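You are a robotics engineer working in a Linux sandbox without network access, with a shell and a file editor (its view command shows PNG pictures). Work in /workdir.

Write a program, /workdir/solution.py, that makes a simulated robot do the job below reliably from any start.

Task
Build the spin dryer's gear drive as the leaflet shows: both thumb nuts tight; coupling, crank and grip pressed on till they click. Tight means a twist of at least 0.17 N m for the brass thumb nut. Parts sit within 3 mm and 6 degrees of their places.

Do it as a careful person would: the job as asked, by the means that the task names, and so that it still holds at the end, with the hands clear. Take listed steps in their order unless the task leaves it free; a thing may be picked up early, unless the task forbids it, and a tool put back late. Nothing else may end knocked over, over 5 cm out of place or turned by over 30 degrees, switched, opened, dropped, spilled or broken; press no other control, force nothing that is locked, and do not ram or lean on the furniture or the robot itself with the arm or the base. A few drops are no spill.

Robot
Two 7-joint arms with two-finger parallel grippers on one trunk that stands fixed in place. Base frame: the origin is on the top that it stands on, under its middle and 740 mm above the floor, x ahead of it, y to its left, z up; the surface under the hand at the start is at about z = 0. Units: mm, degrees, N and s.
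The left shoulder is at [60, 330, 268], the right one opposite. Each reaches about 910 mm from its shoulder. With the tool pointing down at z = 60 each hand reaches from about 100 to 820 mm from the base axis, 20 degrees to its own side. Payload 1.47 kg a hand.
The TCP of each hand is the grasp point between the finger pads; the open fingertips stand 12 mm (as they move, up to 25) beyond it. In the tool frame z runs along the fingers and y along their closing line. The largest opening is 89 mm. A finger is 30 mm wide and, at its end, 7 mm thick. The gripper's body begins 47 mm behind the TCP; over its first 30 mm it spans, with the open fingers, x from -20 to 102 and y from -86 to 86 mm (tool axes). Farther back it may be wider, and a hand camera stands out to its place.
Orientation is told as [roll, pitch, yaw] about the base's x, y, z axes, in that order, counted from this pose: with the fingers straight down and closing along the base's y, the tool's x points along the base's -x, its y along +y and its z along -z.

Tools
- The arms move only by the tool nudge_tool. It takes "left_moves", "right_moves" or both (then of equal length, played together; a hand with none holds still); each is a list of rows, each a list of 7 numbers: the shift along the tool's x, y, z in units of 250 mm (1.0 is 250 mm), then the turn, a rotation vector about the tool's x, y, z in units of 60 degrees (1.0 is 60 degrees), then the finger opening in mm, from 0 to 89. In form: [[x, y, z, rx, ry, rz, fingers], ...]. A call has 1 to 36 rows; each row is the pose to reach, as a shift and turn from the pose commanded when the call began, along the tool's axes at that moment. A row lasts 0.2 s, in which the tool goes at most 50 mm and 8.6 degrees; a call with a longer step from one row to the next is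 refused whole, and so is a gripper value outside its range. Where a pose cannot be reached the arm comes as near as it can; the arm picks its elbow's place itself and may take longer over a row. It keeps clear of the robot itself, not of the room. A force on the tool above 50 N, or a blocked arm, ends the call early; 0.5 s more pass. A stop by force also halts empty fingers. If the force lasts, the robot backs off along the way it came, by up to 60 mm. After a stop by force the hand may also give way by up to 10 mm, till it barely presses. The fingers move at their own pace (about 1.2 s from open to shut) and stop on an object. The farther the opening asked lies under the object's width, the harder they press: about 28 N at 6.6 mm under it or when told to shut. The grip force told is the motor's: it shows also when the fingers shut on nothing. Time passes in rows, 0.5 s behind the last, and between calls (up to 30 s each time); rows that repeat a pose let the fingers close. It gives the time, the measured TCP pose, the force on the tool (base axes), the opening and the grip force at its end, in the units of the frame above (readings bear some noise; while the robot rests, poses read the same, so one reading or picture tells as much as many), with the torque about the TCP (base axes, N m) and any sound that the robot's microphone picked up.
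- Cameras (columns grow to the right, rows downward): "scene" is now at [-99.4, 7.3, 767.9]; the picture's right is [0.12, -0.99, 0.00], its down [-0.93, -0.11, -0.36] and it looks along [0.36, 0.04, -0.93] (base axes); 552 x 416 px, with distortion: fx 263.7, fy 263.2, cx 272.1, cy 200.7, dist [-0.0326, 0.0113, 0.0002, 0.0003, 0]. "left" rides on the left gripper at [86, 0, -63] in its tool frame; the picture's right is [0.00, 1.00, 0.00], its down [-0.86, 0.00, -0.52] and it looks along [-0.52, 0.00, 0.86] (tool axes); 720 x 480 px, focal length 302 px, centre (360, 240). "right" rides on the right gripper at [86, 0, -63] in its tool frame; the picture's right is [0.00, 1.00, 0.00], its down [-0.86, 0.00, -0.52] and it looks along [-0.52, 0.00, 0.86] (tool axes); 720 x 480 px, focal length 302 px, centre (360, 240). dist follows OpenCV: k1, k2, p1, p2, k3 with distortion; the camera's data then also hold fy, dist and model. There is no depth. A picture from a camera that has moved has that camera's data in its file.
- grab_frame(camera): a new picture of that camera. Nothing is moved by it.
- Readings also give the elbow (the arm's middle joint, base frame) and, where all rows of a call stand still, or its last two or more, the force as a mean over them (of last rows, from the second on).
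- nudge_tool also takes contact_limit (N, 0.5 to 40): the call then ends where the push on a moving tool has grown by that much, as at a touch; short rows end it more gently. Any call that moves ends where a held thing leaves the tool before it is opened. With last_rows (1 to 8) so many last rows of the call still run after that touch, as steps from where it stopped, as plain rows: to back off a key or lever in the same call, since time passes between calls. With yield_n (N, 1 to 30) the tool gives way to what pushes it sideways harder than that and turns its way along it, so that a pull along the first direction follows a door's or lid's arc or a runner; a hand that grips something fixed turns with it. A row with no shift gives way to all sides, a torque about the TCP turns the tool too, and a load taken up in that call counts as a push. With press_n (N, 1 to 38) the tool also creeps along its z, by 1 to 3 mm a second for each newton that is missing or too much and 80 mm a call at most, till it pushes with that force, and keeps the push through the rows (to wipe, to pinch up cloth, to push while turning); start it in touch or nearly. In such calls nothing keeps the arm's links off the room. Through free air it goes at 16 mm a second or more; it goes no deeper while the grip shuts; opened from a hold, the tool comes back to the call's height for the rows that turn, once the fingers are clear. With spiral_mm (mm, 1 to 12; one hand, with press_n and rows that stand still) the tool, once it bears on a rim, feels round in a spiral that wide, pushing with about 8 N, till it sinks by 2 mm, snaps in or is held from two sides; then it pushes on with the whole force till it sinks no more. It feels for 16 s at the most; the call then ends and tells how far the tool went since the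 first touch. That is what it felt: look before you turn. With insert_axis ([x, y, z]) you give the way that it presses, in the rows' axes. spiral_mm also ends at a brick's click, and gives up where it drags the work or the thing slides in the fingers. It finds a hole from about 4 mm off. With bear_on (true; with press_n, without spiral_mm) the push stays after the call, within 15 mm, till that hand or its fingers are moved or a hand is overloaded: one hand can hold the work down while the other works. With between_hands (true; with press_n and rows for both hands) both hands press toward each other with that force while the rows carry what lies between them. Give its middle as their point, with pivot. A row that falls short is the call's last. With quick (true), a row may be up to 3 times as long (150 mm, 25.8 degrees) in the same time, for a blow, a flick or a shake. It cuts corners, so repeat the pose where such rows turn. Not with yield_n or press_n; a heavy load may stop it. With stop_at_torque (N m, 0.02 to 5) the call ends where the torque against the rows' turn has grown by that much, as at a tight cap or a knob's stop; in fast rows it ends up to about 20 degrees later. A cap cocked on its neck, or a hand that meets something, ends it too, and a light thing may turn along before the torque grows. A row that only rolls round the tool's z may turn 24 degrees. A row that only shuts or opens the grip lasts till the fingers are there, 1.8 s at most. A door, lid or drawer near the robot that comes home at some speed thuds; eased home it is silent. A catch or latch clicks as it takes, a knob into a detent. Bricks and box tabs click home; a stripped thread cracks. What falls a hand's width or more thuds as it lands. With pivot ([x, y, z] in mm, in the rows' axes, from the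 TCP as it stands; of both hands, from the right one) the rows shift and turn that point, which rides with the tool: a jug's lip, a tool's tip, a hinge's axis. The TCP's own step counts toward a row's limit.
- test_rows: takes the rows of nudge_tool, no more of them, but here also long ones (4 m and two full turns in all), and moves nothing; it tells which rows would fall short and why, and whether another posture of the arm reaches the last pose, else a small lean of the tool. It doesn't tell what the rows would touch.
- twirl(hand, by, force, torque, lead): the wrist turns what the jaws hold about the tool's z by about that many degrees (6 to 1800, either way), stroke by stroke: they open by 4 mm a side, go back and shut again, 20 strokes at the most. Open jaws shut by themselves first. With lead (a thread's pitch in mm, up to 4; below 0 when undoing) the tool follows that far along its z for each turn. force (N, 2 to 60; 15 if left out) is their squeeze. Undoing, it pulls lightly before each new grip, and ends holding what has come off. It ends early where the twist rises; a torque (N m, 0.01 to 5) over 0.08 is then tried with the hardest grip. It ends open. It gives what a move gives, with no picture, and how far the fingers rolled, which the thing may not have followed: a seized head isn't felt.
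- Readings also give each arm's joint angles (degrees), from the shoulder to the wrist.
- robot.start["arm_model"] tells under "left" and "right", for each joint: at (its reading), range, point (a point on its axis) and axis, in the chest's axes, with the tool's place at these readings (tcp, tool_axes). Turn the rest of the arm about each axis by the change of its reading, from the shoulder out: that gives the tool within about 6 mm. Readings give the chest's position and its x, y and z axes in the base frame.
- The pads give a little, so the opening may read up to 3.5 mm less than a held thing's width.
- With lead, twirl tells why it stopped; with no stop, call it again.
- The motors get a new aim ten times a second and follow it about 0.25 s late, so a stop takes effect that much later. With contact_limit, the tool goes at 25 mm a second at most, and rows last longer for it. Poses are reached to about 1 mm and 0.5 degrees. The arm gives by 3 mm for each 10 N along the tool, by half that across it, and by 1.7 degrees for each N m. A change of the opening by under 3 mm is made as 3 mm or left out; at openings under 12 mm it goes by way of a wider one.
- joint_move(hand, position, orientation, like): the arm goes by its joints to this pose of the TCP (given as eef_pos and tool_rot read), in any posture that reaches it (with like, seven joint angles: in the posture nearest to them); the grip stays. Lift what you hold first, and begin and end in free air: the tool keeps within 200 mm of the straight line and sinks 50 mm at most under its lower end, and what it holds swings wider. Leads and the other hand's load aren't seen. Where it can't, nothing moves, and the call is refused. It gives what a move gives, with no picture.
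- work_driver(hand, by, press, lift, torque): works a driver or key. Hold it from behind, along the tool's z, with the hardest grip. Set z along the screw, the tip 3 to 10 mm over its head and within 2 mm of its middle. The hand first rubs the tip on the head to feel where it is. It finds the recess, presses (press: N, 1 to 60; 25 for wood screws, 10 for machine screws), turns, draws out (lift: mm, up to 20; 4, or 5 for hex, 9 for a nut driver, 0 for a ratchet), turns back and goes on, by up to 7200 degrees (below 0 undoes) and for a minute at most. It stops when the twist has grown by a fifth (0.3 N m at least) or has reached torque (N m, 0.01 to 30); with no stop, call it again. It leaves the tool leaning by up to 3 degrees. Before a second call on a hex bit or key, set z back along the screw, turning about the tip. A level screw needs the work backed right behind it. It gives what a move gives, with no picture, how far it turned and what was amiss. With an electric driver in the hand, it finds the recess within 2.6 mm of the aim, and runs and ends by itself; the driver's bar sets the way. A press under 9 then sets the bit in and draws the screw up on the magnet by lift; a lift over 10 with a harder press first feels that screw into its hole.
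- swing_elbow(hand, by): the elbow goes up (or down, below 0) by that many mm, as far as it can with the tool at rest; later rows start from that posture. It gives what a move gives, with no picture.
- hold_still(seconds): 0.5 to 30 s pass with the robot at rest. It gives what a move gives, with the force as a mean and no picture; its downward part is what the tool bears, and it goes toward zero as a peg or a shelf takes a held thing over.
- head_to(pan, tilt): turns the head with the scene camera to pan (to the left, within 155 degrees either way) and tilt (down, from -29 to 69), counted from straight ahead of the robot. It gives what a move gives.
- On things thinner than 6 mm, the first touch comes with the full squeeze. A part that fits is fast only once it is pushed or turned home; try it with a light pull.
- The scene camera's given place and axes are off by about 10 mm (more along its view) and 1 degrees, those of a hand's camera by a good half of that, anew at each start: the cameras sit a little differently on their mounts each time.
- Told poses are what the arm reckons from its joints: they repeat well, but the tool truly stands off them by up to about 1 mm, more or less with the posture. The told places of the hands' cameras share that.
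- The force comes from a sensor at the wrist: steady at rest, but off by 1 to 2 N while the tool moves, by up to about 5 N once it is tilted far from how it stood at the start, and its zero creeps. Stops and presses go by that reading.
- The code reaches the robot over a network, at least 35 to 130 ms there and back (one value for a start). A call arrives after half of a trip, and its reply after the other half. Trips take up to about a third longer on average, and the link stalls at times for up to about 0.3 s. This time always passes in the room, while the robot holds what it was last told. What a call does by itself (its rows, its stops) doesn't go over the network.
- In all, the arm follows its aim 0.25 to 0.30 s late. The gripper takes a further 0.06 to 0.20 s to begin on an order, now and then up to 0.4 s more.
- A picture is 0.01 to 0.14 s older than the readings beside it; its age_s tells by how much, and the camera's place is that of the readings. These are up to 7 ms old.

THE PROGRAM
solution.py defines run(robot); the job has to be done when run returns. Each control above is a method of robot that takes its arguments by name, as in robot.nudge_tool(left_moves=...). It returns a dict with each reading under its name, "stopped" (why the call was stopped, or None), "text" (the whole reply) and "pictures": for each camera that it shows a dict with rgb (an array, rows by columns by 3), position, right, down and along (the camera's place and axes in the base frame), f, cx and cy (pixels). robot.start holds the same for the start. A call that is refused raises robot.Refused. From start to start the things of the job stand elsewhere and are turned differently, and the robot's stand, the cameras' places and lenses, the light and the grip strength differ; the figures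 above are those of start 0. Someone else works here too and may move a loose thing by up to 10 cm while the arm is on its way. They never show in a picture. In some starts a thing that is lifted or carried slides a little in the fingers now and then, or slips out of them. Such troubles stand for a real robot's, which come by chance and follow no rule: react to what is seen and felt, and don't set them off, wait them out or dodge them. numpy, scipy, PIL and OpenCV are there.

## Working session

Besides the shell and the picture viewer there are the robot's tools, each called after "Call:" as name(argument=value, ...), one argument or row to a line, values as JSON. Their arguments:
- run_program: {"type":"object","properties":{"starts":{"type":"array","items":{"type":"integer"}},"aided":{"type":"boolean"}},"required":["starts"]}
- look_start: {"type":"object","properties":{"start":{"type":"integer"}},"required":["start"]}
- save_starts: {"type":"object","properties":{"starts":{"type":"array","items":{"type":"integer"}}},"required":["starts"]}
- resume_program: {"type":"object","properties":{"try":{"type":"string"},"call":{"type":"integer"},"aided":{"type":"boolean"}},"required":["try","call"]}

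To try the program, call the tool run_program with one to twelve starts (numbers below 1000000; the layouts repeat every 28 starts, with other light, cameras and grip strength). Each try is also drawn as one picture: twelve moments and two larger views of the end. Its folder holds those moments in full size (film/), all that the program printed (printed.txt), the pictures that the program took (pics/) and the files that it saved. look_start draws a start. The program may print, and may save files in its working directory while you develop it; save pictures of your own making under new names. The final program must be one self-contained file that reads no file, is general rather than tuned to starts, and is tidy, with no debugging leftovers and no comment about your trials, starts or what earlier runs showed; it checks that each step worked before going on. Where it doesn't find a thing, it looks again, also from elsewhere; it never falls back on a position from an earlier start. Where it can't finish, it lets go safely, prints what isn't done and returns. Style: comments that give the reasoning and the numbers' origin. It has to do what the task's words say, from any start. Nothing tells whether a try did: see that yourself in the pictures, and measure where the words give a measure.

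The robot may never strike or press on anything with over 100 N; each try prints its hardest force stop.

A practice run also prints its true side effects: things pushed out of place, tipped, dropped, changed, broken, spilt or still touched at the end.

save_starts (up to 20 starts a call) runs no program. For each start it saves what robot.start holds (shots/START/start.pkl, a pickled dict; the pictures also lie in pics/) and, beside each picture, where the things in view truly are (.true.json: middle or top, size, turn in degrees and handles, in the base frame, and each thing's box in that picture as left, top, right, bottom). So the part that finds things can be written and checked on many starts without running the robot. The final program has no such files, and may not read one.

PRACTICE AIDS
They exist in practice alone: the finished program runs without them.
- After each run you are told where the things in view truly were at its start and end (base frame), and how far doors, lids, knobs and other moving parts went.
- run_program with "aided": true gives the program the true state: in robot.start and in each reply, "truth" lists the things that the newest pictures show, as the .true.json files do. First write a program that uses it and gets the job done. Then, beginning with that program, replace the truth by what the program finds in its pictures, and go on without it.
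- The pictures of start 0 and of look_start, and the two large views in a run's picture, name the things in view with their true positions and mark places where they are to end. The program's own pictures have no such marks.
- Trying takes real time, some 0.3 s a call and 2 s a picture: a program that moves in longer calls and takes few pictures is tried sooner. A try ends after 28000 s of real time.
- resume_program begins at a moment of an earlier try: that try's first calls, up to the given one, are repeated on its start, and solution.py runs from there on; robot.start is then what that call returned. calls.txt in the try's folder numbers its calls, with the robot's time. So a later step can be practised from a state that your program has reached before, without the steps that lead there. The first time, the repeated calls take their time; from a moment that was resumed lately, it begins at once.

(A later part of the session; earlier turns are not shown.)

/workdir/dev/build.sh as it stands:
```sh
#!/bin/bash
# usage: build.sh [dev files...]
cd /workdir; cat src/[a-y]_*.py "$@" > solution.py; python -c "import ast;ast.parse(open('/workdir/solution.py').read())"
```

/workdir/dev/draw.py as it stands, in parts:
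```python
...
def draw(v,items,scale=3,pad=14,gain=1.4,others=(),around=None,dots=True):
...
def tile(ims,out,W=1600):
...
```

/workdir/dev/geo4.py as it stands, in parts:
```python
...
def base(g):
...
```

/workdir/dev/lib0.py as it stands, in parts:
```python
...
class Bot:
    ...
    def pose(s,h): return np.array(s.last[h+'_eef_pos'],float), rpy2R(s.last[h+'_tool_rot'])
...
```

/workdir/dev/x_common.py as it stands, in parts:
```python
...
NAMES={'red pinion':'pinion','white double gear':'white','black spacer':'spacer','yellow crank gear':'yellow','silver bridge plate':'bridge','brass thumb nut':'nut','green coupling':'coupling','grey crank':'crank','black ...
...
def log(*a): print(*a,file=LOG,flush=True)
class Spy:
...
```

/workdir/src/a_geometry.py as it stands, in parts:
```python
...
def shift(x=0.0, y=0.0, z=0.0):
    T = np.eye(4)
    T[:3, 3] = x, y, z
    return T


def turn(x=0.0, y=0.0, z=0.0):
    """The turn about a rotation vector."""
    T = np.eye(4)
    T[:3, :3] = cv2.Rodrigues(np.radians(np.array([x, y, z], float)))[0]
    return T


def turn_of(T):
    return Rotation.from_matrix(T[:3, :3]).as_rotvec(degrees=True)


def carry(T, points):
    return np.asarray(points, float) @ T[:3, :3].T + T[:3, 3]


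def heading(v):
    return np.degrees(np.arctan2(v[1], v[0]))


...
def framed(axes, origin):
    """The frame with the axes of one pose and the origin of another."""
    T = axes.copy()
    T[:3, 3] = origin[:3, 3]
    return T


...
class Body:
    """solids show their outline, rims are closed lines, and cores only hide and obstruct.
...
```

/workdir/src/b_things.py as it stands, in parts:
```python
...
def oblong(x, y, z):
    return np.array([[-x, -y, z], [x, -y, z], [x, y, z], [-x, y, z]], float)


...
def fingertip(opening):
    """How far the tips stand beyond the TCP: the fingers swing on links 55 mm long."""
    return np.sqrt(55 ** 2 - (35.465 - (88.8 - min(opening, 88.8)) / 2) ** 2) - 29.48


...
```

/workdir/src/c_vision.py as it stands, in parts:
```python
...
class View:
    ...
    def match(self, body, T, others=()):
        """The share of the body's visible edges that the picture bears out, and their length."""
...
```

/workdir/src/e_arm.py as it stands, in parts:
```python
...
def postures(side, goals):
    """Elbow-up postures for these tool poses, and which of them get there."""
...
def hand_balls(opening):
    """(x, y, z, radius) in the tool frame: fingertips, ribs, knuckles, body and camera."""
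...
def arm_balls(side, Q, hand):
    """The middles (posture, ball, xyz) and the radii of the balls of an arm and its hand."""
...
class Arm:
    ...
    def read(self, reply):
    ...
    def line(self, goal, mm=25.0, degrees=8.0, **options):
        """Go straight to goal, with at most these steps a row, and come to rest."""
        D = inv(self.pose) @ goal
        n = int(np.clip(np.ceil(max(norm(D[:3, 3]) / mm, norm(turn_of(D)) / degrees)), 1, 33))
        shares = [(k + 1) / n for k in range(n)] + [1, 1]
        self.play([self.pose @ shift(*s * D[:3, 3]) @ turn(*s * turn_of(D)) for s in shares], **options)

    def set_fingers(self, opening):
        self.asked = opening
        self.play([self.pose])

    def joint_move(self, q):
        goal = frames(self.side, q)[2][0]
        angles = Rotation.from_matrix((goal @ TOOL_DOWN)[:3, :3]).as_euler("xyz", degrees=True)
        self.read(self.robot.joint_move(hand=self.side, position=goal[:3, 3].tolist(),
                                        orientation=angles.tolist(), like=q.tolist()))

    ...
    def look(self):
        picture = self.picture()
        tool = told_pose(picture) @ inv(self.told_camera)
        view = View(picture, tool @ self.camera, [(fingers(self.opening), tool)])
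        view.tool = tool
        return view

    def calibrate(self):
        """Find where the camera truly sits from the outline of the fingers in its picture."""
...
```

```bash
cd /workdir; cat > src/f_bench.py <<'E'

# ---------------------------------------------------------------------------------------------
# The bench: what stands where, and safe ways for the arms between it
# ---------------------------------------------------------------------------------------------

class Trouble(Exception):
    """A step did not work."""


class Part:
    def __init__(self, kind, pose=None):
        self.kind, self.body = kind, BODIES[kind]
        self.pose = pose  # None while it is in a hand or not found
        self.mounted = False


class Bench:
    ROOMY = 25.0  # mm of air that make a way through the room safe; more earns nothing

    def __init__(self, robot):
        self.robot = robot
        self.arms = {side: Arm(robot, side) for side in SHOULDER}
        self.room = Room()
        self.base = None
        self.parts = []
        self.fixtures = []  # (body, pose) of other small things

    def other(self, arm):
        return self.arms["left" if arm.side == "right" else "right"]

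    def things(self, but=()):
        known = [(p.body, p.pose) for p in self.parts if p.pose is not None and p not in but]
        return known + self.fixtures + ([(BASE, self.base)] if self.base is not None else [])

    def hand(self, arm):
        """The balls of a hand as it is now, with its load."""
        balls = hand_balls(max(arm.opening, 12))
        if arm.load:
            part, held = arm.load
            corners = carry(held, part.body.points[::max(1, len(part.body.points) // 40)])
            balls = np.vstack([balls, np.c_[corners, np.full(len(corners), 2.0)]])
        return balls

    def air(self, side, Q, hand, but=(), table=True):
        """For each posture, the least air round the arm; the other arm's column counts, not its links."""
        middles, radii = arm_balls(side, Q, hand)
        flat, shape = middles.reshape(-1, 3), middles.shape[:2]
        gap = self.room.distance(flat)
        for body, T in self.things(but) + [(POST, np.eye(4))] + [(COLUMNS[s], np.eye(4)) for s in COLUMNS if s != side]:
            gap = np.minimum(gap, body.distance(carry(inv(T), flat)))
        gap = gap.reshape(shape) - radii
        wrist = slice(len(ARM_BALLS) - 2, None)  # from here out the arm can meet its own column
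        own = COLUMNS[side].distance(flat).reshape(shape) - radii
        over_table = np.where(table | (radii > 15), middles[..., 2] - radii, np.inf)
        return np.minimum(np.minimum(gap, over_table).min(1), own[:, wrist].min(1))

    def between(self, side, Q, hand, Q_other, hand_other):
        """The air between each posture of one arm and the nearest of the other arm's postures."""
        a, ra = arm_balls(side, Q, hand)
        b, rb = arm_balls("left" if side == "right" else "right", Q_other, hand_other)
        a, ra, b, rb = a[:, ra > 15], ra[ra > 15], b[:, rb > 15], rb[rb > 15]
        gaps = norm(a[:, :, None, None] - b, axis=-1) - ra[:, None, None] - rb
        return gaps.min((1, 2, 3)) - 30  # the fingers stand out 30 mm from the big balls

    def rate(self, side, goals, hand, but=(), rise=80):
        """The air round the hand at each goal and on the way down to it; very low if out of reach."""
        stack = [shift(z=up) @ T for T in goals for up in (0, rise / 4, rise)]
        Q, reached = postures(side, stack)
        air = np.full(len(Q), -999.0)
        if reached.any():
            air[reached] = self.air(side, Q[reached], hand, but, table=False)
        air = np.minimum(air.reshape(-1, 3).min(1), self.ROOMY)
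        # Between equals, prefer joints far from their ends and an arm that isn't stretched.
        slack = np.minimum(Q - LOWEST, HIGHEST - Q)[:, [3, 5, 6]] - [0, 0, 20]
        slack = np.c_[slack, Q[:, 3] - 60].min(1).reshape(-1, 3).min(1)
        return np.where(air > 0, air * np.interp(slack, [-20, 0, 25], [0.1, 0.4, 1]) + slack / 100 + 0.3, air)

    @staticmethod
    def sweep(corners):
        """Postures every 4 degrees along a way by the joints."""
        return np.vstack([np.linspace(a, b, int(np.abs(b - a).max() / 4) + 2)
                          for a, b in zip(corners, corners[1:])])

    def routes(self, arm, goal):
        """Ways to goal as lists of postures: direct, over the top, or drawn in while swinging round."""
        def raised(T, z):
            return shift(z=max(z - T[2, 3], 0)) @ T

        def drawn_in(T, reach):
            out = T[:2, 3] - SHOULDER[arm.side][:2]
            at = SHOULDER[arm.side][:2] + out * reach / norm(out)
            return shift(*at, 370) @ turn(z=heading(-T[:2, 0])) @ TOOL_DOWN

        start = arm.pose
        vias = [[]] + [[raised(start, z), raised(goal, z)] for z in (170, 250, 350)]
        for reach in (450, 330, 230):
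            a, b = drawn_in(start, reach), drawn_in(goal, reach)
            vias += [[a], [b], [a, b], [raised(start, 300), a, b, raised(goal, 300)]]
        for via in vias:
            Q, reached = postures(arm.side, via + [goal])
            if reached.all():
                yield [arm.joints] + list(Q)

    def best_route(self, arm, goal, mind_other):
        hand, other = self.hand(arm), self.other(arm)
        best, most = None, -np.inf
        for route in self.routes(arm, goal):
            Q = self.sweep(route)
            air = self.air(arm.side, Q, hand)
            if mind_other:
                air = np.minimum(air, self.between(arm.side, Q, hand, other.joints, self.hand(other)))
            # Its two ends may be tight; the way in between is not to be tighter than it has to be.
            spare = (air - min(self.ROOMY, air[0] - 2, air[-1] - 2)).min()
            if spare > most:
                best, most = route, spare
            if spare >= 0:
                break
        if best is None or most < -15:
            raise Trouble(f"the {arm.side} arm finds no free way")
        return best

    def make_room(self, arm, Q):
        """Move the other arm out of the way of these postures of arm."""
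        idle, Q = self.other(arm), np.vstack([arm.joints, Q])
        hands = self.hand(idle), self.hand(arm)
        if self.between(idle.side, idle.joints, hands[0], Q, hands[1])[0] > 40:
            return
        spots = [shift(*SHOULDER[idle.side][:2]) @ turn(z=a) @ shift(reach, 0, 360) @ turn(z=180) @ TOOL_DOWN
                 for a in range(-165, 166, 15) for reach in (230, 320)]
        P, reached = postures(idle.side, spots)
        worth = (np.minimum(self.between(idle.side, P, hands[0], Q[::2], hands[1]), 200)
                 + 8 * np.minimum(self.air(idle.side, P, hands[0]), self.ROOMY)
                 - 0.1 * np.abs(P[:, 0] - idle.joints[0]) - 1e4 * ~reached)
        for k in np.argsort(-worth)[:6]:
            try:
                return self.follow(idle, self.best_route(idle, spots[k], mind_other=True))
            except Trouble:
                continue
        raise Trouble(f"the {idle.side} arm can't make room")

    def follow(self, arm, route):
        for goal in route[1:]:
            start = arm.joints
            if np.abs(goal - start).max() < 0.5:
                continue
            # joint_move takes only legs that keep near their straight line.
            legs = int(np.abs((goal - start) / [55, 40, 90, 60, 90, 70, 400]).max()) + 1
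            for q in np.linspace(start, goal, legs + 1)[1:]:
                try:
                    arm.joint_move(q)
                except self.robot.Refused as why:
                    raise Trouble(f"the {arm.side} arm can't get there: {why}")
                if arm.stopped:
                    raise Trouble(f"the {arm.side} arm was stopped: {arm.stopped}")

    def travel(self, arm, goal, then=()):
        """Go to goal through free air, with room made also for the poses that follow then."""
        route = self.best_route(arm, goal, mind_other=False)
        self.make_room(arm, np.vstack([self.sweep(route), postures(arm.side, [goal, *then])[0]]))
        self.follow(arm, route)

E
cat > dev/x_room0.py <<'E'

class Room:
    bodies=[]
    def distance(self,P):
        d=np.full(len(P),500.)
        for b,T in self.bodies: d=np.minimum(d,b.distance(carry(inv(T),P)))
        return d
def from_truth(t):
    k=NAMES[t['name']]; c=np.array(t['centre'])
    if k=='crank': 
        R=turn(z=t['yaw']+180)@turn(y=3)@turn(x=-90); T=R.copy(); T[:3,3]=c-carry(R,[28.9,0,18.75]); T[2,3]=12; return T
    if k=='grip':
        R=turn(z=t['yaw']-90)@turn(x=-90); T=R.copy(); T[:3,3]=c-carry(R,[0,0,18.8]); T[2,3]=10.8; return T
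    return shift(c[0],c[1],t['foot_top_z'][0])@turn(z=t['yaw'])
def setup(robot,bp):
    b=Bench(robot); b.base=shift(bp[0],bp[1])@turn(z=bp[2]); b.P={}
    for t in robot.truth:
        if t['name'] in NAMES:
            p=Part(NAMES[t['name']],from_truth(t)); b.parts.append(p); b.P[p.kind+('2' if p.kind in b.P else '')]=p
        else:
            s=np.array(t['size'])/2; T=shift(*t['centre'])@turn(z=t['yaw'])
            if 'leaflet' in t['name']: Room.bodies.append((Body(cores=[np.vstack([oblong(s[0],s[1],-s[2]),oblong(s[0],3,s[2])])]),T))
            elif 'bin' in t['name']: Room.bodies.append((Body(cores=[box(*[(-v,v) for v in s])]),T))
            else: b.fixtures.append((Body(cores=[box(*[(-v,v) for v in s])]),T))
    return b
E
cat > dev/x1.py <<'E'

exec(open('/workdir/dev/draw.py').read())
GRASP={'pinion':(12.6,14),'white':(12.4,21.5),'spacer':(18,3),'yellow':(13.8,30),'bridge':(32,-3),'nut':(24.8,3),'coupling':(21.7,3),'crank':(24,3),'grip':(21.6,15)}
def pinch(point,yaw,pitch,width,aside=0):
    return shift(*point)@shift(z=4)@turn(z=yaw)@turn(y=pitch)@TOOL_DOWN@shift(aside-12*np.clip(-pitch/20,-1,1),0,4-fingertip(width))
N=[0]
def save(v,items,name,others=()):
    N[0]+=1; tile([draw(v,items,4,20,others=others),draw(v,items,4,20,others=others,dots=False)],f'{N[0]:02d}_{name}.png')
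    pickle.dump(dict(rgb=v.rgb,pose=v.pose,tool=v.tool,items=[T for _,T in items]),open(f'{N[0]:02d}_{name}.pkl','wb'))
def show(T): return f'{T[:3,3]} yaw {heading(T[:,0]):.1f} tilt {np.degrees(np.arccos(min(1,T[2,2]))):.1f}'
def truth(b,kind):
    for t in b.robot.truth:
        if NAMES.get(t['name'])==kind: log('   TRUTH',kind,t['centre'],t['yaw'],t['tilt'],t['foot_top_z'])
def pick(b,part,side=None,yaws=range(0,360,15),aside=0):
    w,low=GRASP[part.kind]; best=(-1e9,)
    G=lambda a:pinch(part.pose[:3,3]+[0,0,low],a,0,w,aside)
    for s in ([side] if side else SHOULDER):
        r=b.rate(s,[G(a) for a in yaws],hand_balls(w+16),[part]); k=r.argmax()
        if r[k]>best[0]: best=(r[k],s,yaws[k])
    log('PICK',part.kind,best); arm=b.arms[best[1]]; a=best[2]
    arm.set_fingers(w+16)
    b.travel(arm,shift(z=80)@G(a),[G(a)])
    for up in (80,0):
        if up==0: arm.line(G(a),mm=15,contact_limit=10)
        v=arm.look(); T=fit([v],part.body,part.pose,[2,2,0,0,0,3],others=b.things([part])); log('  seen',show(T),v.match(part.body,T)); part.pose=T; truth(b,part.kind); save(v,[(part.body,T)],part.kind)
    arm.line(G(a),mm=1)
    arm.set_fingers(0)
    v=arm.look(); T=fit([v],part.body,part.pose,[1,1,0,0,0,3],others=b.things([part])); log('  shut',show(T),v.match(part.body,T),'held',(inv(v.tool)@T)[:3,3]); save(v,[(part.body,T)],part.kind+'_shut')
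    arm.load=(part,inv(v.tool)@T); part.pose=None
    arm.line(shift(z=100)@arm.pose)
    return arm
def sight(b,arm,name):
    part,held=arm.load; v=arm.look(); T0=v.tool@held
    T=fit([v],part.body,T0,[1,0.2,1,0,1,1],frame=framed(v.tool,T0)); log('  held',(inv(v.tool)@T)[:3,3],turn_of(inv(T0)@T),v.match(part.body,T)); truth(b,part.kind)
    others=[(p.body,p.pose) for p in b.parts if p.mounted]+[(part.body,T)]
    B=fit([v],BASE,b.base,[2,2,.7,.2,.2,.5],others=others); log('  base',show(B),v.match(BASE,B,others))
    save(v,[(part.body,T),(BASE,B)],name,others[:-1]); v.B=B; v.T=T
    return v
def mount(b,arm,x,z,entry,spins,force=6):
    part,held=arm.load
    goals=[b.base@shift(x,0,z)@turn(z=s)@inv(held) for s in spins]
    r=b.rate(arm.side,goals,hand_balls(GRASP[part.kind][0]+8)); k=r.argmax(); log('MOUNT',part.kind,spins[k],r.round())
    b.travel(arm,shift(z=max(entry+25,80)-z)@goals[k],[goals[k]])
    arm.line(shift(z=entry+12-z)@goals[k],mm=10)
    v=sight(b,arm,part.kind+'_hover')
    g=shift(*carry(v.B,[x,0,z])[:2],z)@turn(z=heading(v.B[:,0])+spins[k])@inv(held)
    arm.line(shift(z=entry+2-z)@g,mm=2)
    log('  aim',g[:3,3],'at',arm.pose[:3,3])
    arm.line(shift(z=-3)@g,mm=2,contact_limit=force)
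    log('  above seat',arm.pose[2,3]-g[2,3],'side',(arm.pose-g)[:2,3])
    return g
def release(b,arm):
    part,held=arm.load; part.pose=arm.pose@held; part.mounted=True; arm.load=None
    arm.set_fingers(GRASP[part.kind][0]+8); arm.line(shift(z=70)@arm.pose,mm=15)
    v=arm.look(); T=fit([v],part.body,part.pose,[1,1,1,0,0,3],others=b.things([part])); log('  after',show(inv(b.base)@T),v.match(part.body,T)); save(v,[(part.body,T)],part.kind+'_after',b.things([part])); truth(b,part.kind); part.pose=T
def mesh(b,own,n,x,other,m,phase=0,phase_o=0):
    # spins (base frame) for which the gear meshes
    to=0 if PIN_X[other.kind]>x else 180
    so=heading((inv(b.base)@other.pose)[:,0]); u=(so-(to+180))*m/360+phase_o
    return [to+(k+0.5-u-phase)*360/n for k in range(n)]
def run(robot):
    robot=Spy(robot); b=setup(robot,(291.3,-60.2,-76.6)); P=b.P
    for a in b.arms.values(): log('cal',a.calibrate(),a.camera[:3,3])
    arm=pick(b,P['pinion']); mount(b,arm,PIN_X['pinion'],10,PIN_TOP['pinion'],list(range(0,360,15))); release(b,arm)
    arm=pick(b,P['white']); mount(b,arm,PIN_X['white'],10,PIN_TOP['white'],mesh(b,P['white'],32,PIN_X['white'],P['pinion'],12)); release(b,arm)
    arm=pick(b,P['spacer'],aside=7); mount(b,arm,PIN_X['yellow'],10,PIN_TOP['yellow'],list(range(0,360,15))); release(b,arm)
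    arm=pick(b,P['yellow']); mount(b,arm,PIN_X['yellow'],22.5,PIN_TOP['yellow'],mesh(b,P['yellow'],36,PIN_X['yellow'],P['white'],12,0.5)); release(b,arm)
E
dev/build.sh dev/x_common.py dev/x_room0.py dev/x1.py
```

```text
(no output)
```

Call:
run_program(
  starts=[6],
  aided=true,
)

```text
start 6: the program ran to its end; ended at 129 s after 81 calls; force stops 0; side effects: none; picture: runs/009_start6/film.png
truly, at the start (base frame, mm): red pinion middle [395.0, -112.0, 28.0], turned 104.0 degrees; white double gear middle [28.0, -88.0, 16.0], turned 80.0 degrees; black spacer middle [77.0, 112.0, 7.0], turned 45.0 degrees; yellow crank gear middle [274.0, 232.0, 31.0], turned 157.0 degrees; silver bridge plate middle [352.0, -272.0, 18.0], turned -98.0 degrees; brass thumb nut middle [236.0, -315.0, 7.0], turned 0.0 degrees; brass thumb nut middle [489.0, -273.0, 7.0], turned 137.0 degrees; green coupling middle [206.0, -76.0, 8.0], turned -167.0 degrees; grey crank middle [386.0, -3.0, 11.0], turned -166.0 degrees; black crank grip middle [142.0, -230.0, 11.0], turned -10.0 degrees; gear drive leaflet middle [561.0, 28.0, 133.0], turned -71.0 degrees; bridge rest middle [352.0, -274.0, 7.0], turned -98.0 degrees; yellow spares bin middle [483.0, -601.0, 35.0], turned -82.0 degrees; yellow spares bin middle [692.0, -530.0, 35.0], turned -76.0 degrees
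truly, at the end (base frame, mm): red pinion middle [301.0, -99.0, 40.0], turned 17.0 degrees; white double gear middle [293.0, -67.0, 28.0], turned -43.0 degrees; black spacer middle [285.0, -31.0, 17.0], turned 13.0 degrees; yellow crank gear middle [285.0, -32.0, 54.0], turned 71.0 degrees; silver bridge plate middle [352.0, -272.0, 18.0], turned -98.0 degrees; brass thumb nut middle [236.0, -315.0, 7.0], turned 0.0 degrees; brass thumb nut middle [489.0, -273.0, 7.0], turned 137.0 degrees; green coupling middle [206.0, -76.0, 8.0], turned -167.0 degrees; grey crank middle [386.0, -3.0, 11.0], turned -166.0 degrees; black crank grip middle [142.0, -230.0, 11.0], turned -10.0 degrees; gear drive leaflet middle [561.0, 28.0, 133.0], turned -71.0 degrees; bridge rest middle [352.0, -274.0, 7.0], turned -98.0 degrees; yellow spares bin middle [426.0, 537.0, 35.0], turned -79.0 degrees; yellow spares bin middle [210.0, 496.0, 35.0], turned -74.0 degrees
```

```bash
cd /workdir/runs/009_start6; cut -c1-260 log.txt | grep -v "^[0-9]* grab_frame"; ls *.png
```

```text
cal 0.9443803260640106 [ 86.97  -3.45 -69.46]
cal 0.9326034460012661 [ 84.57   7.98 -61.61]
PICK pinion (np.float64(25.755428439917573), 'left', 180)
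3 nudge_tool {'left_moves': '1 rows->[0.0, 0.0, 0.0, 0.0, 0.0, 0.0, 28.6]'} 
      t 2.2 [462.8, 10.0, 273.3] [0.0, 0.0, 0.0] F [-0.1, 0.1, 0.1] T [-0.02, -0.02, 0.0] w 28.8 0.1 q [25, 7, 15, 101, -2, 72, -140]  left joints allow a turn about the tool's z of: [30.0, -310.0]
4 joint_move {'hand': 'left', 'position': [395.0, -112.0, 119.5], 'orientation': [0.0, 0.0, -180.0], 'like': [52.8, 22.8, 0.0, 105.5, 0.0, 51.7, 52.8]} 
      t 6.8 [395.5, -111.6, 119.1] [0.1, 0.0, 179.8] F [0.1, 0.1, 0.2] T [-0.01, 0.0, 0.0] w 28.8 0.1 q [53, 23, 0, 106, 0, 52, 52]  
  seen [ 394.33 -112.2     0.  ] yaw 103.0 tilt 0.0 (0.6454702567267168, 336)
   TRUTH pinion [395.0, -112.0, 28.0] 104.0 0 [0.0, 56.0]
6 nudge_tool {'left_moves': '8 rows->[-1.2, 0.5, 79.6, 0.1, 0.0, -0.2, 28.6]', 'contact_limit': 10} 
      t 11.3 [393.4, -112.5, 39.9] [0.0, -0.1, -179.7] F [-0.1, -0.3, 0.3] T [0.05, -0.02, 0.01] w 28.8 0.1 q [53, 31, 0, 108, 0, 41, 53]  left joints allow a turn about the tool's z of: [260.0, -160.0]
  seen [ 394.44 -112.2     0.  ] yaw 102.5 tilt 0.0 (0.5471636923299389, 572)
   TRUTH pinion [395.0, -112.0, 28.0] 104.0 0 [0.0, 56.0]
8 nudge_tool {'left_moves': '4 rows->[1.0, -0.3, 0.4, 0.0, 0.1, 0.3, 28.6]'} 
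      t 13.0 [394.9, -112.5, 39.7] [0.0, -0.1, 179.8] F [-0.3, -0.2, 0.2] T [0.02, -0.05, 0.0] w 28.8 0.0 q [53, 31, 0, 108, 0, 41, 52]  left joints allow a turn about the tool's z of: [260.0, -160.0]
9 nudge_tool {'left_moves': '1 rows->[0.0, -0.0, 0.0, 0.0, 0.0, 0.0, 0.0]'} 
      t 14.4 [394.8, -112.5, 39.6] [0.0, -0.1, 179.8] F [-0.2, -0.1, 0.2] T [0.02, -0.03, 0.0] w 12.4 28.0 q [53, 31, 0, 108, 0, 41, 52]  left joints allow a turn about the tool's z of: [260.0, -160.0]
  shut [ 394.4  -112.34    0.  ] yaw 102.5 tilt 0.0 (0.42343933457487665, 222) held [ 0.17 -0.22 39.83]
11 nudge_tool {'left_moves': '6 rows->[-0.2, 0.0, -100.0, 0.0, 0.0, 0.0, 0.0]'} 
      t 16.6 [394.4, -112.4, 139.8] [0.0, -0.1, 179.8] F [-0.2, -0.7, 0.1] T [0.1, -0.04, 0.0] w 12.4 27.7 q [53, 21, 0, 104, 0, 55, 53]  left joints allow a turn about the tool's z of: [260.0, -130.0]
MOUNT pinion 90 [   6.    7.    6.    5.    7.    8.    8.    8.    8.    8.    7.    5.    6.    7.    6.    6.    7.    6.    3.    1. -999.    2.    3.    4.]
12 joint_move {'hand': 'left', 'position': [300.4, -99.0, 119.8], 'orientation': [0.1, -0.1, 90.6], 'like': [60.7, 12.1, -0.0, 120.8, -0.0, 47.2, -28.6]} 
      t 19.0 [300.2, -98.6, 120.3] [0.3, 0.0, 90.7] F [0.3, -0.2, 0.3] T [0.03, 0.05, 0.0] w 12.4 28.1 q [58, 12, 3, 121, 0, 47, -28]  
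13 nudge_tool {'left_moves': '6 rows->[0.4, -0.3, 32.6, 0.2, -0.1, 0.1, 0.0]'} 
      t 20.9 [300.7, -99.3, 87.1] [-0.1, -0.1, 90.8] F [-0.4, -0.3, 0.4] T [0.04, -0.05, 0.01] w 12.4 28.1 q [58, 16, 3, 122, -1, 42, -28]  left joints allow a turn about the tool's z of: [180.0, -240.0]
  held [-0.1  -0.16 39.83] [ 0.32 -0.07  0.04] (0.4361214347435762, 216)
   TRUTH pinion [301.0, -99.0, 76.0] 15.0 0 [48.0, 104.0]
  base [291.61 -61.4    0.1 ] yaw -76.6 tilt 0.0 (0.6531778526974742, 936)
15 nudge_tool {'left_moves': '7 rows->[0.9, 0.0, 9.4, -0.2, -0.0, 0.2, 0.0]'} 
      t 24.3 [300.9, -100.4, 77.9] [-0.1, -0.5, 90.3] F [0.1, -0.2, -0.1] T [0.02, 0.01, 0.0] w 12.4 27.8 q [58, 17, 3, 122, -2, 41, -28]  left joints allow a turn about the tool's z of: [180.0, -240.0]
  aim [ 300.68 -100.15   49.83] at [ 300.9 -100.4   77.9]
16 nudge_tool {'left_moves': '18 rows->[0.0, 0.3, 31.1, -0.2, 0.4, -0.3, 0.0]', 'contact_limit': 6} 
      t 25.9 [301.2, -100.0, 73.6] [-0.1, -0.6, 90.3] F [-0.5, 0.2, 0.5] T [0.07, -0.07, 0.0] w 12.4 27.7 q [58, 18, 3, 122, -2, 41, -28] STOP stopped in row 5 (left hand): the force on the tool changed by as much as was asked; the commanded pose now lies on t
  above seat 23.772246632853246 side [0.52 0.15]
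17 nudge_tool {'left_moves': '1 rows->[0.0, 0.0, -0.0, -0.0, -0.0, -0.0, 20.6]'} 
      t 27.0 [301.2, -100.0, 73.7] [-0.1, 0.0, 90.3] F [-0.3, -0.3, 0.1] T [0.04, -0.05, 0.0] w 20.4 0.1 q [58, 17, 3, 123, -2, 40, -28]  left joints allow a turn about the tool's z of: [180.0, -240.0]
18 nudge_tool {'left_moves': '7 rows->[0.0, -0.1, -70.0, -0.0, 0.0, 0.0, 20.6]'} 
      t 29.0 [300.7, -100.2, 144.0] [-0.1, 0.0, 90.3] F [-0.3, -0.1, -0.1] T [0.01, -0.05, 0.0] w 20.4 0.2 q [57, 10, 4, 119, -1, 51, -28]  left joints allow a turn about the tool's z of: [150.0, -210.0]
  after [40.88  0.99 33.71] yaw 89.5 tilt 0.5 (0.20813895979119099, 354)
   TRUTH pinion [301.0, -99.0, 40.0] 19.0 0 [12.0, 68.0]
PICK white (np.float64(4.843130128449058), 'right', 60)
20 nudge_tool {'right_moves': '1 rows->[0.0, -0.0, 0.0, -0.0, -0.0, -0.0, 28.4]'} 
      t 31.0 [426.2, -387.5, 328.9] [-0.1, 0.0, -0.1] F [0.1, 0.0, 0.0] T [0.0, 0.01, 0.0] w 28.8 0.0 q [-62, -30, 41, 120, 19, 83, 153]  right joints allow a turn about the tool's z of: [40.0, -350.0]
21 joint_move {'hand': 'left', 'position': [426.4, 116.9, 267.8], 'orientation': [-0.8, -0.2, 135.3], 'like': [28.5, -10.1, 2.0, 121.2, -0.5, 68.8, -14.1]} 
      t 32.7 [426.6, 117.5, 267.7] [-0.8, 0.1, 135.5] F [-0.1, -0.2, 0.1] T [0.03, -0.03, -0.01] w 20.4 0.1 q [28, -10, 2, 122, 0, 68, -14]  
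22 joint_move {'hand': 'left', 'position': [380.0, 330.0, 360.0], 'orientation': [0.0, 0.0, 180.0], 'like': [0.0, -30.2, -0.0, 123.3, -0.0, 87.0, -0.0]} 
      t 34.9 [380.1, 329.9, 360.1] [-0.1, 0.0, 179.9] F [0.0, -0.6, -0.1] T [0.09, -0.01, 0.01] w 20.4 0.0 q [0, -30, 0, 123, 0, 87, 0]  
23 joint_move {'hand': 'right', 'position': [342.7, -177.9, 353.5], 'orientation': [0.8, 2.8, 139.3], 'like': [-8.6, -35.7, 27.1, 124.2, 12.7, 87.5, 54.4]} 
      t 37.6 [342.8, -177.5, 353.9] [0.8, 3.0, 139.6] F [0.1, 0.1, 0.0] T [-0.01, 0.02, 0.0] w 28.8 0.1 q [-9, -36, 28, 124, 13, 88, 54]  
24 joint_move {'hand': 'right', 'position': [179.3, -85.4, 369.5], 'orientation': [2.7, -1.0, -80.9], 'like': [44.5, -41.4, 13.6, 127.8, 6.3, 91.6, -44.0]} 
      t 40.4 [179.6, -85.9, 369.2] [2.8, -1.0, -80.6] F [0.1, 0.0, 0.1] T [-0.01, 0.02, 0.0] w 28.8 0.1 q [44, -42, 14, 128, 6, 92, -44]  
25 joint_move {'hand': 'right', 'position': [29.8, -102.0, 370.0], 'orientation': [0.0, -0.0, 60.0], 'like': [97.5, -47.2, -0.0, 131.5, -0.0, 95.7, -142.5]} 
      t 43.2 [29.4, -102.2, 370.1] [-0.2, -0.1, 60.1] F [0.2, 0.2, 0.1] T [-0.03, 0.04, 0.01] w 28.8 0.1 q [97, -47, 1, 131, 0, 96, -143]  
26 joint_move {'hand': 'right', 'position': [28.0, -88.0, 127.0], 'orientation': [0.0, -0.0, 60.0], 'like': [97.5, -40.0, -0.0, 168.5, -0.0, 51.5, -142.5]} 
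      t 44.9 [28.0, -87.9, 126.7] [-0.2, 0.0, 59.9] F [0.0, -0.1, 0.3] T [0.01, -0.01, 0.01] w 28.8 0.1 q [96, -40, 1, 168, 1, 52, -143]  
  seen [ 27.56 -87.99   0.  ] yaw 79.9 tilt 0.0 (0.6077290792273148, 748)
   TRUTH white [28.0, -88.0, 16.0] 80.0 0 [0.0, 32.0]
28 nudge_tool {'right_moves': '8 rows->[0.3, 0.6, 79.7, -0.2, -0.0, -0.1, 28.4]', 'contact_limit': 10} 
      t 49.5 [27.9, -88.2, 47.1] [0.3, 0.2, 59.9] F [-0.1, 0.2, 0.3] T [-0.04, 0.0, 0.02] w 28.8 0.1 q [97, -22, 1, 174, 1, 28, -144]  right joints allow a turn about the tool's z of: [20.0, -80.0]
  seen [ 27.72 -87.74   0.  ] yaw 80.1 tilt 0.0 (0.5297154984598716, 836)
   TRUTH white [28.0, -88.0, 16.0] 80.0 0 [0.0, 32.0]
30 nudge_tool {'right_moves': '3 rows->[-0.3, 0.4, 0.1, 0.3, -0.2, -0.1, 28.4]'} 
      t 51.1 [26.5, -87.2, 47.3] [-0.2, -0.1, 60.0] F [0.1, 0.0, -0.1] T [0.0, 0.02, 0.01] w 28.8 0.0 q [97, -22, 2, 174, 1, 28, -143]  right joints allow a turn about the tool's z of: [20.0, -80.0]
31 nudge_tool {'right_moves': '1 rows->[0.0, -0.0, 0.0, 0.0, -0.0, 0.0, 0.0]'} 
      t 52.6 [26.5, -87.2, 47.3] [-0.2, 0.0, 60.0] F [0.1, 0.2, 0.1] T [-0.02, 0.02, 0.02] w 12.0 27.6 q [97, -22, 2, 174, 1, 28, -143]  right joints allow a turn about the tool's z of: [100.0, -80.0]
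  shut [ 26.3 -87.5   0. ] yaw 86.1 tilt 0.0 (0.7489888842315935, 704) held [-0.11 -0.02 47.36]
33 nudge_tool {'right_moves': '7 rows->[0.0, -0.3, -100.0, -0.0, 0.0, -0.0, 0.0]'} 
      t 55.0 [26.9, -88.2, 147.5] [-0.2, -0.1, 59.9] F [0.2, 0.1, -0.3] T [-0.02, 0.02, 0.01] w 12.0 28.2 q [97, -43, 1, 166, 1, 56, -143]  right joints allow a turn about the tool's z of: [90.0, -90.0]
MOUNT white 39.5567664493258 [   7.    6.    3.   -0.   -6.  -10.  -13.  -15.  -13.  -10. -999.    0.    1.    3.    6.    7.    7.    6.    3.   -1.   -6.  -11.  -14.  -15.  -13.  -10.   -5.    1.
    4.    6.    7.    7.]
34 joint_move {'hand': 'right', 'position': [292.8, -66.4, 127.4], 'orientation': [-0.1, -0.0, -63.2], 'like': [48.5, -13.7, 0.0, 149.4, 0.0, 44.5, -68.3]} 
      t 57.3 [293.2, -66.7, 127.2] [-0.1, -0.3, -63.2] F [0.0, 0.1, 0.0] T [-0.01, 0.01, 0.0] w 12.0 28.1 q [48, -14, 0, 149, 0, 44, -68]  
35 nudge_tool {'right_moves': '5 rows->[0.5, -0.1, 23.4, 0.0, 0.3, -0.0, 0.0]'} 
      t 58.9 [292.2, -66.0, 103.6] [0.0, 0.2, -63.0] F [0.1, 0.1, -0.1] T [0.0, 0.02, 0.0] w 12.0 27.9 q [49, -10, 0, 151, 0, 39, -69]  right joints allow a turn about the tool's z of: [250.0, -110.0]
  held [-0.12 -0.04 47.36] [0.04 0.07 0.11] (0.7501651940485208, 702)
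   TRUTH white [293.0, -67.0, 72.0] -42.0 0 [56.0, 88.0]
  base [291.25 -59.46   1.18] yaw -76.5 tilt 0.3 (0.7416924499339568, 1122)
37 nudge_tool {'right_moves': '7 rows->[-0.1, 0.7, 9.8, 0.1, -0.2, 0.1, 0.0]'} 
      t 62.2 [292.7, -65.6, 93.9] [0.0, 0.2, -63.0] F [0.1, 0.0, 0.1] T [-0.01, 0.01, 0.0] w 12.0 27.5 q [48, -9, 0, 152, 0, 37, -69]  right joints allow a turn about the tool's z of: [250.0, -110.0]
  aim [292.81 -65.71  57.36] at [292.7 -65.6  93.9]
38 nudge_tool {'right_moves': '22 rows->[-0.3, 0.1, 39.5, 0.1, -0.2, 0.1, 0.0]', 'contact_limit': 6} 
      t 66.8 [293.2, -65.9, 59.4] [-0.2, -0.1, -63.3] F [0.0, 0.1, 0.7] T [-0.02, 0.02, 0.02] w 12.0 28.0 q [48, -3, 0, 153, 0, 30, -68] STOP stopped in row 20 (right hand): the force on the tool changed by as much as was asked; the commanded pose now lies on 
  above seat 2.0446053101048847 side [ 0.39 -0.19]
39 nudge_tool {'right_moves': '1 rows->[0.0, -0.0, 0.0, -0.0, -0.0, 0.0, 20.4]'} 
      t 67.8 [293.2, -65.9, 59.3] [-0.2, -0.1, -63.3] F [0.2, 0.0, 0.2] T [0.0, 0.03, 0.02] w 20.0 0.1 q [48, -3, 0, 153, 0, 30, -68]  right joints allow a turn about the tool's z of: [240.0, -100.0]
40 nudge_tool {'right_moves': '7 rows->[-0.1, -0.2, -70.0, -0.0, -0.0, 0.0, 20.4]'} 
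      t 69.8 [292.8, -65.7, 129.7] [-0.2, -0.1, -63.4] F [0.1, 0.1, -0.2] T [-0.02, 0.02, 0.0] w 20.0 0.0 q [48, -14, 1, 149, 0, 45, -68]  right joints allow a turn about the tool's z of: [290.0, -110.0]
  after [ 5.97  0.8  12.27] yaw 39.6 tilt 0.1 (0.7257908086881938, 774)
   TRUTH white [294.0, -67.0, 28.0] -43.0 0 [12.0, 44.0]
PICK spacer (np.float64(25.738014061029123), 'right', 270)
42 nudge_tool {'right_moves': '1 rows->[0.0, -0.0, 0.0, 0.0, -0.0, 0.0, 34.0]'} 
      t 71.4 [292.8, -65.7, 129.5] [-0.2, -0.1, -63.4] F [0.3, 0.3, -0.1] T [-0.04, 0.04, 0.0] w 34.0 0.1 q [48, -14, 1, 149, 0, 45, -68]  right joints allow a turn about the tool's z of: [290.0, -110.0]
43 joint_move {'hand': 'right', 'position': [77.0, 119.0, 108.5], 'orientation': [0.0, 0.0, -90.0], 'like': [87.8, 6.1, -0.0, 131.0, 0.0, 42.9, -2.2]} 
      t 73.7 [76.6, 119.1, 108.1] [0.2, -0.2, -90.1] F [0.3, 0.2, 0.0] T [-0.03, 0.03, 0.01] w 34.0 0.0 q [84, 6, 4, 131, -1, 43, -1]  
  seen [ 76.75 111.41   0.  ] yaw 45.0 tilt 0.0 (0.853548943052884, 230)
   TRUTH spacer [77.0, 112.0, 7.0] 45.0 0 [0.0, 13.0]
45 nudge_tool {'right_moves': '8 rows->[-0.4, -0.1, 79.6, 0.2, 0.2, -0.1, 34.0]', 'contact_limit': 10} 
      t 78.1 [76.9, 119.0, 28.9] [-0.3, 0.2, -90.1] F [0.2, 0.1, 0.2] T [-0.02, 0.03, 0.01] w 34.0 0.1 q [83, 17, 4, 133, -2, 30, -1]  right joints allow a turn about the tool's z of: [200.0, -210.0]
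  seen [ 76.44 111.11   0.  ] yaw 44.9 tilt 0.0 (0.7066940171666035, 350)
   TRUTH spacer [77.0, 112.0, 7.0] 45.0 0 [0.0, 13.0]
47 nudge_tool {'right_moves': '4 rows->[-0.9, -0.5, 0.4, -0.3, -0.2, -0.1, 34.0]'} 
      t 79.8 [76.3, 117.6, 29.0] [0.2, 0.2, -89.6] F [0.1, 0.2, 0.0] T [-0.04, 0.02, 0.01] w 34.0 0.1 q [84, 16, 4, 134, -3, 30, 0]  right joints allow a turn about the tool's z of: [200.0, -210.0]
48 nudge_tool {'right_moves': '1 rows->[0.0, 0.0, 0.0, 0.0, -0.0, 0.0, 0.0]'} 
      t 81.3 [76.3, 117.6, 28.9] [0.2, 0.2, -89.6] F [0.2, 0.2, 0.0] T [-0.05, 0.03, 0.0] w 17.2 28.4 q [84, 16, 4, 134, -3, 30, 0]  right joints allow a turn about the tool's z of: [200.0, -210.0]
  shut [ 76.76 111.2    0.  ] yaw 44.9 tilt 0.0 (0.544059535370793, 244) held [-6.53 -0.29 28.96]
50 nudge_tool {'right_moves': '6 rows->[0.3, 0.3, -100.0, 0.0, -0.0, 0.0, 0.0]'} 
      t 83.3 [76.5, 118.1, 127.7] [0.2, 0.2, -89.6] F [0.2, 0.1, -0.2] T [-0.01, 0.03, 0.0] w 17.2 28.2 q [82, 4, 6, 130, -1, 46, -2]  right joints allow a turn about the tool's z of: [170.0, -170.0]
MOUNT spacer 135 [  -7.   -7.   -7.   -7.   -7.   -7.   -7.   -3.    1.    4.    2.   -3.   -7.   -7.   -7.   -7.   -7.   -7. -999.   -7.   -7.   -5.   -7.   -7.]
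51 joint_move {'hand': 'right', 'position': [325.4, 33.4, 370.0], 'orientation': [0.0, 0.0, -76.1], 'like': [53.9, -5.0, -0.0, 99.2, -0.0, 85.8, -50.1]} 
      t 85.2 [326.1, 33.1, 370.6] [0.1, 0.0, -76.2] F [0.5, 0.1, 0.1] T [-0.02, 0.09, -0.01] w 17.2 28.2 q [62, -5, -8, 99, -1, 86, -49]  
52 joint_move {'hand': 'right', 'position': [283.0, -24.7, 109.0], 'orientation': [0.2, 0.1, -76.1], 'like': [53.9, -6.4, -0.0, 145.8, -0.1, 40.4, -50.0]} 
      t 86.9 [283.1, -24.7, 108.9] [0.1, -0.1, -76.1] F [0.1, 0.2, 0.0] T [-0.02, 0.02, 0.01] w 17.2 27.3 q [59, -6, -6, 146, -1, 41, -49]  
53 nudge_tool {'right_moves': '5 rows->[0.1, -0.2, 27.9, -0.1, 0.2, -0.0, 0.0]'} 
      t 88.6 [282.8, -24.5, 81.0] [0.1, 0.3, -76.1] F [0.2, 0.1, 0.0] T [-0.02, 0.03, 0.02] w 17.2 28.0 q [59, -2, -5, 147, 0, 35, -50]  right joints allow a turn about the tool's z of: [220.0, -120.0]
  held [-7.2  -0.29 29.5 ] [ 0.12 -0.12  0.01] (0.626584370639412, 242)
   TRUTH spacer [285.0, -31.0, 59.0] 59.0 0 [52.0, 65.0]
  base [291.42 -58.54   1.09] yaw -76.5 tilt 0.2 (0.6811957140398662, 1068)
55 nudge_tool {'right_moves': '8 rows->[1.2, 0.5, 10.0, -0.1, -0.2, -0.2, 0.0]'} 
      t 91.7 [283.0, -23.8, 70.8] [0.2, 0.2, -75.9] F [0.3, 0.2, -0.1] T [-0.04, 0.04, 0.01] w 17.2 28.3 q [59, -1, -5, 147, 0, 33, -50]  right joints allow a turn about the tool's z of: [220.0, -120.0]
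  aim [283.03 -23.11  38.97] at [283.  -23.8  70.8]
56 nudge_tool {'right_moves': '20 rows->[0.5, 0.1, 34.8, 0.0, -0.1, 0.0, 0.0]', 'contact_limit': 6} 
      t 93.2 [283.4, -23.7, 67.9] [0.2, 0.2, -75.9] F [0.0, -0.1, 0.4] T [-0.03, 0.03, 0.01] w 17.2 27.5 q [59, 0, -5, 148, 0, 32, -50] STOP stopped in row 4 (right hand): the force on the tool changed by as much as was asked; the commanded pose now lies on th
  above seat 28.925948529036745 side [ 0.37 -0.59]
57 nudge_tool {'right_moves': '1 rows->[-0.0, 0.0, 0.0, 0.0, -0.0, 0.0, 26.0]'} 
      t 94.8 [283.4, -23.8, 67.8] [0.2, 0.2, -75.9] F [0.1, 0.3, 0.0] T [-0.04, 0.03, 0.01] w 25.6 0.2 q [59, 0, -5, 148, 0, 32, -50]  right joints allow a turn about the tool's z of: [220.0, -120.0]
58 nudge_tool {'right_moves': '7 rows->[0.2, 0.2, -70.0, 0.0, -0.0, 0.0, 26.0]'} 
      t 96.8 [282.6, -22.8, 138.3] [0.3, 0.1, -75.9] F [0.1, 0.3, -0.4] T [-0.07, 0.01, 0.0] w 25.6 0.0 q [58, -10, -4, 144, -1, 46, -49]  right joints allow a turn about the tool's z of: [230.0, -130.0]
  after [-31.12   0.18  38.83] yaw 135.1 tilt 0.1 (0.3046137342090832, 238)
   TRUTH spacer [285.0, -31.0, 17.0] 13.0 0 [10.0, 23.0]
PICK yellow (np.float64(25.61251796039334), 'right', 0)
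60 nudge_tool {'right_moves': '1 rows->[0.0, -0.0, 0.0, -0.0, 0.0, 0.0, 29.8]'} 
      t 98.1 [282.6, -22.9, 138.2] [0.2, 0.1, -75.9] F [0.1, 0.3, -0.2] T [-0.06, 0.02, 0.0] w 29.6 0.1 q [58, -10, -4, 144, -1, 46, -49]  right joints allow a turn about the tool's z of: [230.0, -130.0]
61 joint_move {'hand': 'left', 'position': [337.1, 490.0, 360.0], 'orientation': [0.0, 0.0, -150.0], 'like': [-30.0, -30.2, 0.0, 123.3, -0.0, 87.0, -0.0]} 
      t 99.6 [337.2, 490.2, 359.5] [0.0, 0.0, -150.1] F [-0.2, -0.5, 0.0] T [0.09, -0.03, 0.0] w 20.4 0.1 q [-29, -30, 0, 123, 0, 87, 0]  
62 joint_move {'hand': 'right', 'position': [298.6, 107.8, 152.9], 'orientation': [0.3, -0.8, -38.0], 'like': [63.8, 10.1, -2.2, 117.5, -0.5, 52.2, -80.0]} 
      t 101.0 [298.3, 108.4, 152.8] [0.0, -0.8, -37.8] F [0.0, 0.2, -0.2] T [0.0, 0.01, 0.0] w 29.6 0.0 q [62, 10, 0, 117, -1, 52, -80]  
63 joint_move {'hand': 'right', 'position': [274.0, 232.0, 135.5], 'orientation': [0.0, -0.0, -0.0], 'like': [69.2, 30.2, 0.0, 91.3, 0.0, 58.6, -110.8]} 
      t 103.2 [274.9, 231.0, 135.5] [-0.2, 0.1, 0.1] F [0.2, 0.1, 0.0] T [-0.02, 0.02, 0.0] w 29.6 0.0 q [66, 30, 3, 91, -2, 59, -110]  
  seen [272.65 233.58   0.  ] yaw 157.4 tilt 0.0 (0.7487168309144033, 806)
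   TRUTH yellow [274.0, 232.0, 31.0] 157.0 0 [0.0, 62.0]
65 nudge_tool {'right_moves': '8 rows->[2.1, 2.9, 80.0, -0.2, -0.1, 0.1, 29.8]', 'contact_limit': 10} 
      t 108.5 [272.3, 235.3, 55.6] [0.3, -0.3, 0.1] F [0.1, 0.3, 0.1] T [-0.06, 0.03, 0.0] w 29.6 0.0 q [66, 37, 4, 94, -3, 48, -108]  right joints allow a turn about the tool's z of: [310.0, -90.0]
  seen [273.36 233.21   0.  ] yaw 157.3 tilt 0.0 (0.6441242792348034, 1096)
   TRUTH yellow [274.0, 232.0, 31.0] 157.0 0 [0.0, 62.0]
67 nudge_tool {'right_moves': '5 rows->[-1.1, -2.1, 0.1, 0.3, 0.3, 0.1, 29.8]'} 
      t 110.6 [273.0, 232.9, 55.5] [-0.2, 0.1, 0.0] F [0.1, 0.3, -0.1] T [-0.05, 0.02, 0.02] w 29.6 0.2 q [66, 37, 4, 94, -3, 49, -109]  right joints allow a turn about the tool's z of: [310.0, -90.0]
68 nudge_tool {'right_moves': '1 rows->[0.0, 0.0, 0.0, 0.0, -0.0, 0.0, 0.0]'} 
      t 111.8 [273.0, 232.9, 55.5] [-0.2, 0.1, 0.0] F [0.1, 0.1, -0.1] T [-0.04, 0.02, 0.01] w 14.0 27.6 q [66, 37, 4, 94, -3, 49, -109]  right joints allow a turn about the tool's z of: [310.0, -90.0]
  shut [273.51 232.86   0.  ] yaw 157.3 tilt 0.0 (0.6291362744611657, 888) held [-0.56  0.05 55.82]
70 nudge_tool {'right_moves': '7 rows->[0.2, -0.3, -100.0, 0.0, -0.0, 0.0, 0.0]'} 
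      t 114.2 [272.9, 232.8, 156.2] [-0.2, 0.1, 0.0] F [0.1, 0.2, -0.3] T [-0.04, 0.02, 0.02] w 14.0 27.5 q [66, 29, 4, 89, -2, 62, -110]  right joints allow a turn about the tool's z of: [310.0, -70.0]
MOUNT yellow 156.79346780322223 [   2.    2.    2.    2.    2.    2.    2.    2.    2.    2.    2.    2.    2.    2.    2.    2.    2.    2.    2.    2.    1.    1.    1.    0. -999.    0.    1.    1.
    1.    2.    2.    2.    2.    2.    2.    2.]
71 joint_move {'hand': 'right', 'position': [272.9, 232.8, 170.0], 'orientation': [-0.2, 0.1, 0.0], 'like': [69.3, 28.4, 0.0, 88.1, 0.0, 63.7, -110.7]} 
      t 115.2 [272.8, 232.3, 169.6] [-0.3, 0.1, 0.0] F [-0.1, 0.2, -0.4] T [-0.03, -0.02, 0.02] w 14.0 28.0 q [66, 28, 4, 88, -2, 64, -110]  
72 joint_move {'hand': 'right', 'position': [298.2, 104.2, 188.5], 'orientation': [-0.1, -0.5, -38.3], 'like': [59.6, 7.2, 1.9, 114.9, -0.9, 58.0, -79.7]} 
      t 116.8 [298.4, 103.7, 188.1] [-0.4, -0.3, -38.2] F [0.1, 0.5, -0.3] T [-0.08, 0.02, 0.01] w 14.0 27.8 q [63, 7, -2, 115, 0, 58, -81]  
73 joint_move {'hand': 'right', 'position': [284.4, -30.6, 170.0], 'orientation': [-0.2, 0.1, -77.1], 'like': [53.0, -14.0, 0.0, 141.7, 0.3, 52.4, -50.0]} 
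      t 118.3 [284.0, -31.1, 170.3] [-0.5, 0.2, -77.2] F [0.2, 0.4, -0.3] T [-0.07, 0.04, 0.01] w 14.0 28.0 q [52, -14, 0, 142, 1, 53, -50]  
74 joint_move {'hand': 'right', 'position': [284.4, -30.6, 135.8], 'orientation': [-0.2, 0.1, -77.1], 'like': [53.0, -10.4, 0.0, 144.5, 0.3, 45.9, -50.0]} 
      t 119.3 [284.2, -30.7, 135.7] [-0.5, 0.2, -77.1] F [-0.1, 0.1, -0.3] T [-0.03, -0.01, 0.0] w 14.0 28.4 q [52, -10, 1, 144, 1, 46, -51]  
75 nudge_tool {'right_moves': '5 rows->[-0.0, 0.5, 27.9, -0.3, -0.1, 0.0, 0.0]'} 
      t 121.0 [285.2, -30.8, 108.1] [0.0, 0.1, -77.1] F [0.2, 0.3, -0.3] T [-0.04, 0.03, 0.02] w 14.0 28.0 q [52, -7, 1, 146, 0, 40, -50]  right joints allow a turn about the tool's z of: [230.0, -130.0]
  held [ 0.14 -0.   54.95] [ 0.09 -0.22  0.05] (0.7414985781396972, 878)
   TRUTH yellow [286.0, -31.0, 84.0] 80.0 0 [53.0, 115.0]
  base [291.79 -58.7    1.4 ] yaw -76.4 tilt 0.1 (0.7112775704878075, 844)
77 nudge_tool {'right_moves': '8 rows->[1.7, -0.0, 10.3, 0.2, 0.0, -0.2, 0.0]'} 
      t 124.0 [284.6, -29.2, 97.2] [0.0, 0.1, -77.1] F [0.2, 0.3, -0.2] T [-0.05, 0.02, 0.02] w 14.0 27.2 q [52, -5, 1, 147, 0, 38, -50]  right joints allow a turn about the tool's z of: [220.0, -120.0]
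  aim [284.81 -29.16  78.32] at [284.6 -29.2  97.2]
78 nudge_tool {'right_moves': '13 rows->[-0.1, 0.2, 21.9, 0.2, 0.0, -0.2, 0.0]', 'contact_limit': 6} 
      t 125.5 [284.5, -29.2, 94.2] [0.0, 0.1, -77.0] F [-0.1, 0.0, 0.4] T [-0.08, 0.05, 0.0] w 14.0 27.7 q [52, -5, 1, 147, 0, 38, -50] STOP stopped in row 4 (right hand): the force on the tool changed by as much as was asked; the commanded pose now lies on th
  above seat 15.878985579214614 side [-0.31 -0.04]
79 nudge_tool {'right_moves': '1 rows->[0.0, 0.0, -0.0, -0.0, 0.0, 0.0, 21.8]'} 
      t 126.6 [284.8, -28.3, 94.2] [0.0, 0.1, -77.1] F [0.0, 0.2, 0.1] T [-0.05, 0.0, 0.0] w 21.6 0.2 q [52, -5, 1, 147, 0, 38, -50]  right joints allow a turn about the tool's z of: [220.0, -120.0]
80 nudge_tool {'right_moves': '7 rows->[0.1, 0.0, -70.0, 0.0, -0.0, 0.0, 21.8]'} 
      t 128.6 [284.7, -28.6, 164.3] [0.0, 0.1, -77.1] F [0.1, 0.1, -0.1] T [-0.02, 0.02, 0.01] w 21.6 0.1 q [52, -13, 2, 142, 0, 51, -50]  right joints allow a turn about the tool's z of: [230.0, -130.0]
  after [-31.81   0.58  38.32] yaw 158.2 tilt 0.2 (0.3608585738753294, 844)
   TRUTH yellow [285.0, -32.0, 54.0] 71.0 0 [23.0, 85.0]
01_pinion.png
02_pinion.png
03_pinion_shut.png
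04_pinion_hover.png
05_pinion_after.png
06_white.png
07_white.png
08_white_shut.png
09_white_hover.png
10_white_after.png
11_spacer.png
12_spacer.png
13_spacer_shut.png
14_spacer_hover.png
15_spacer_after.png
16_yellow.png
17_yellow.png
18_yellow_shut.png
19_yellow_hover.png
20_yellow_after.png
film.png
```

View /workdir/runs/009_start6/film.png

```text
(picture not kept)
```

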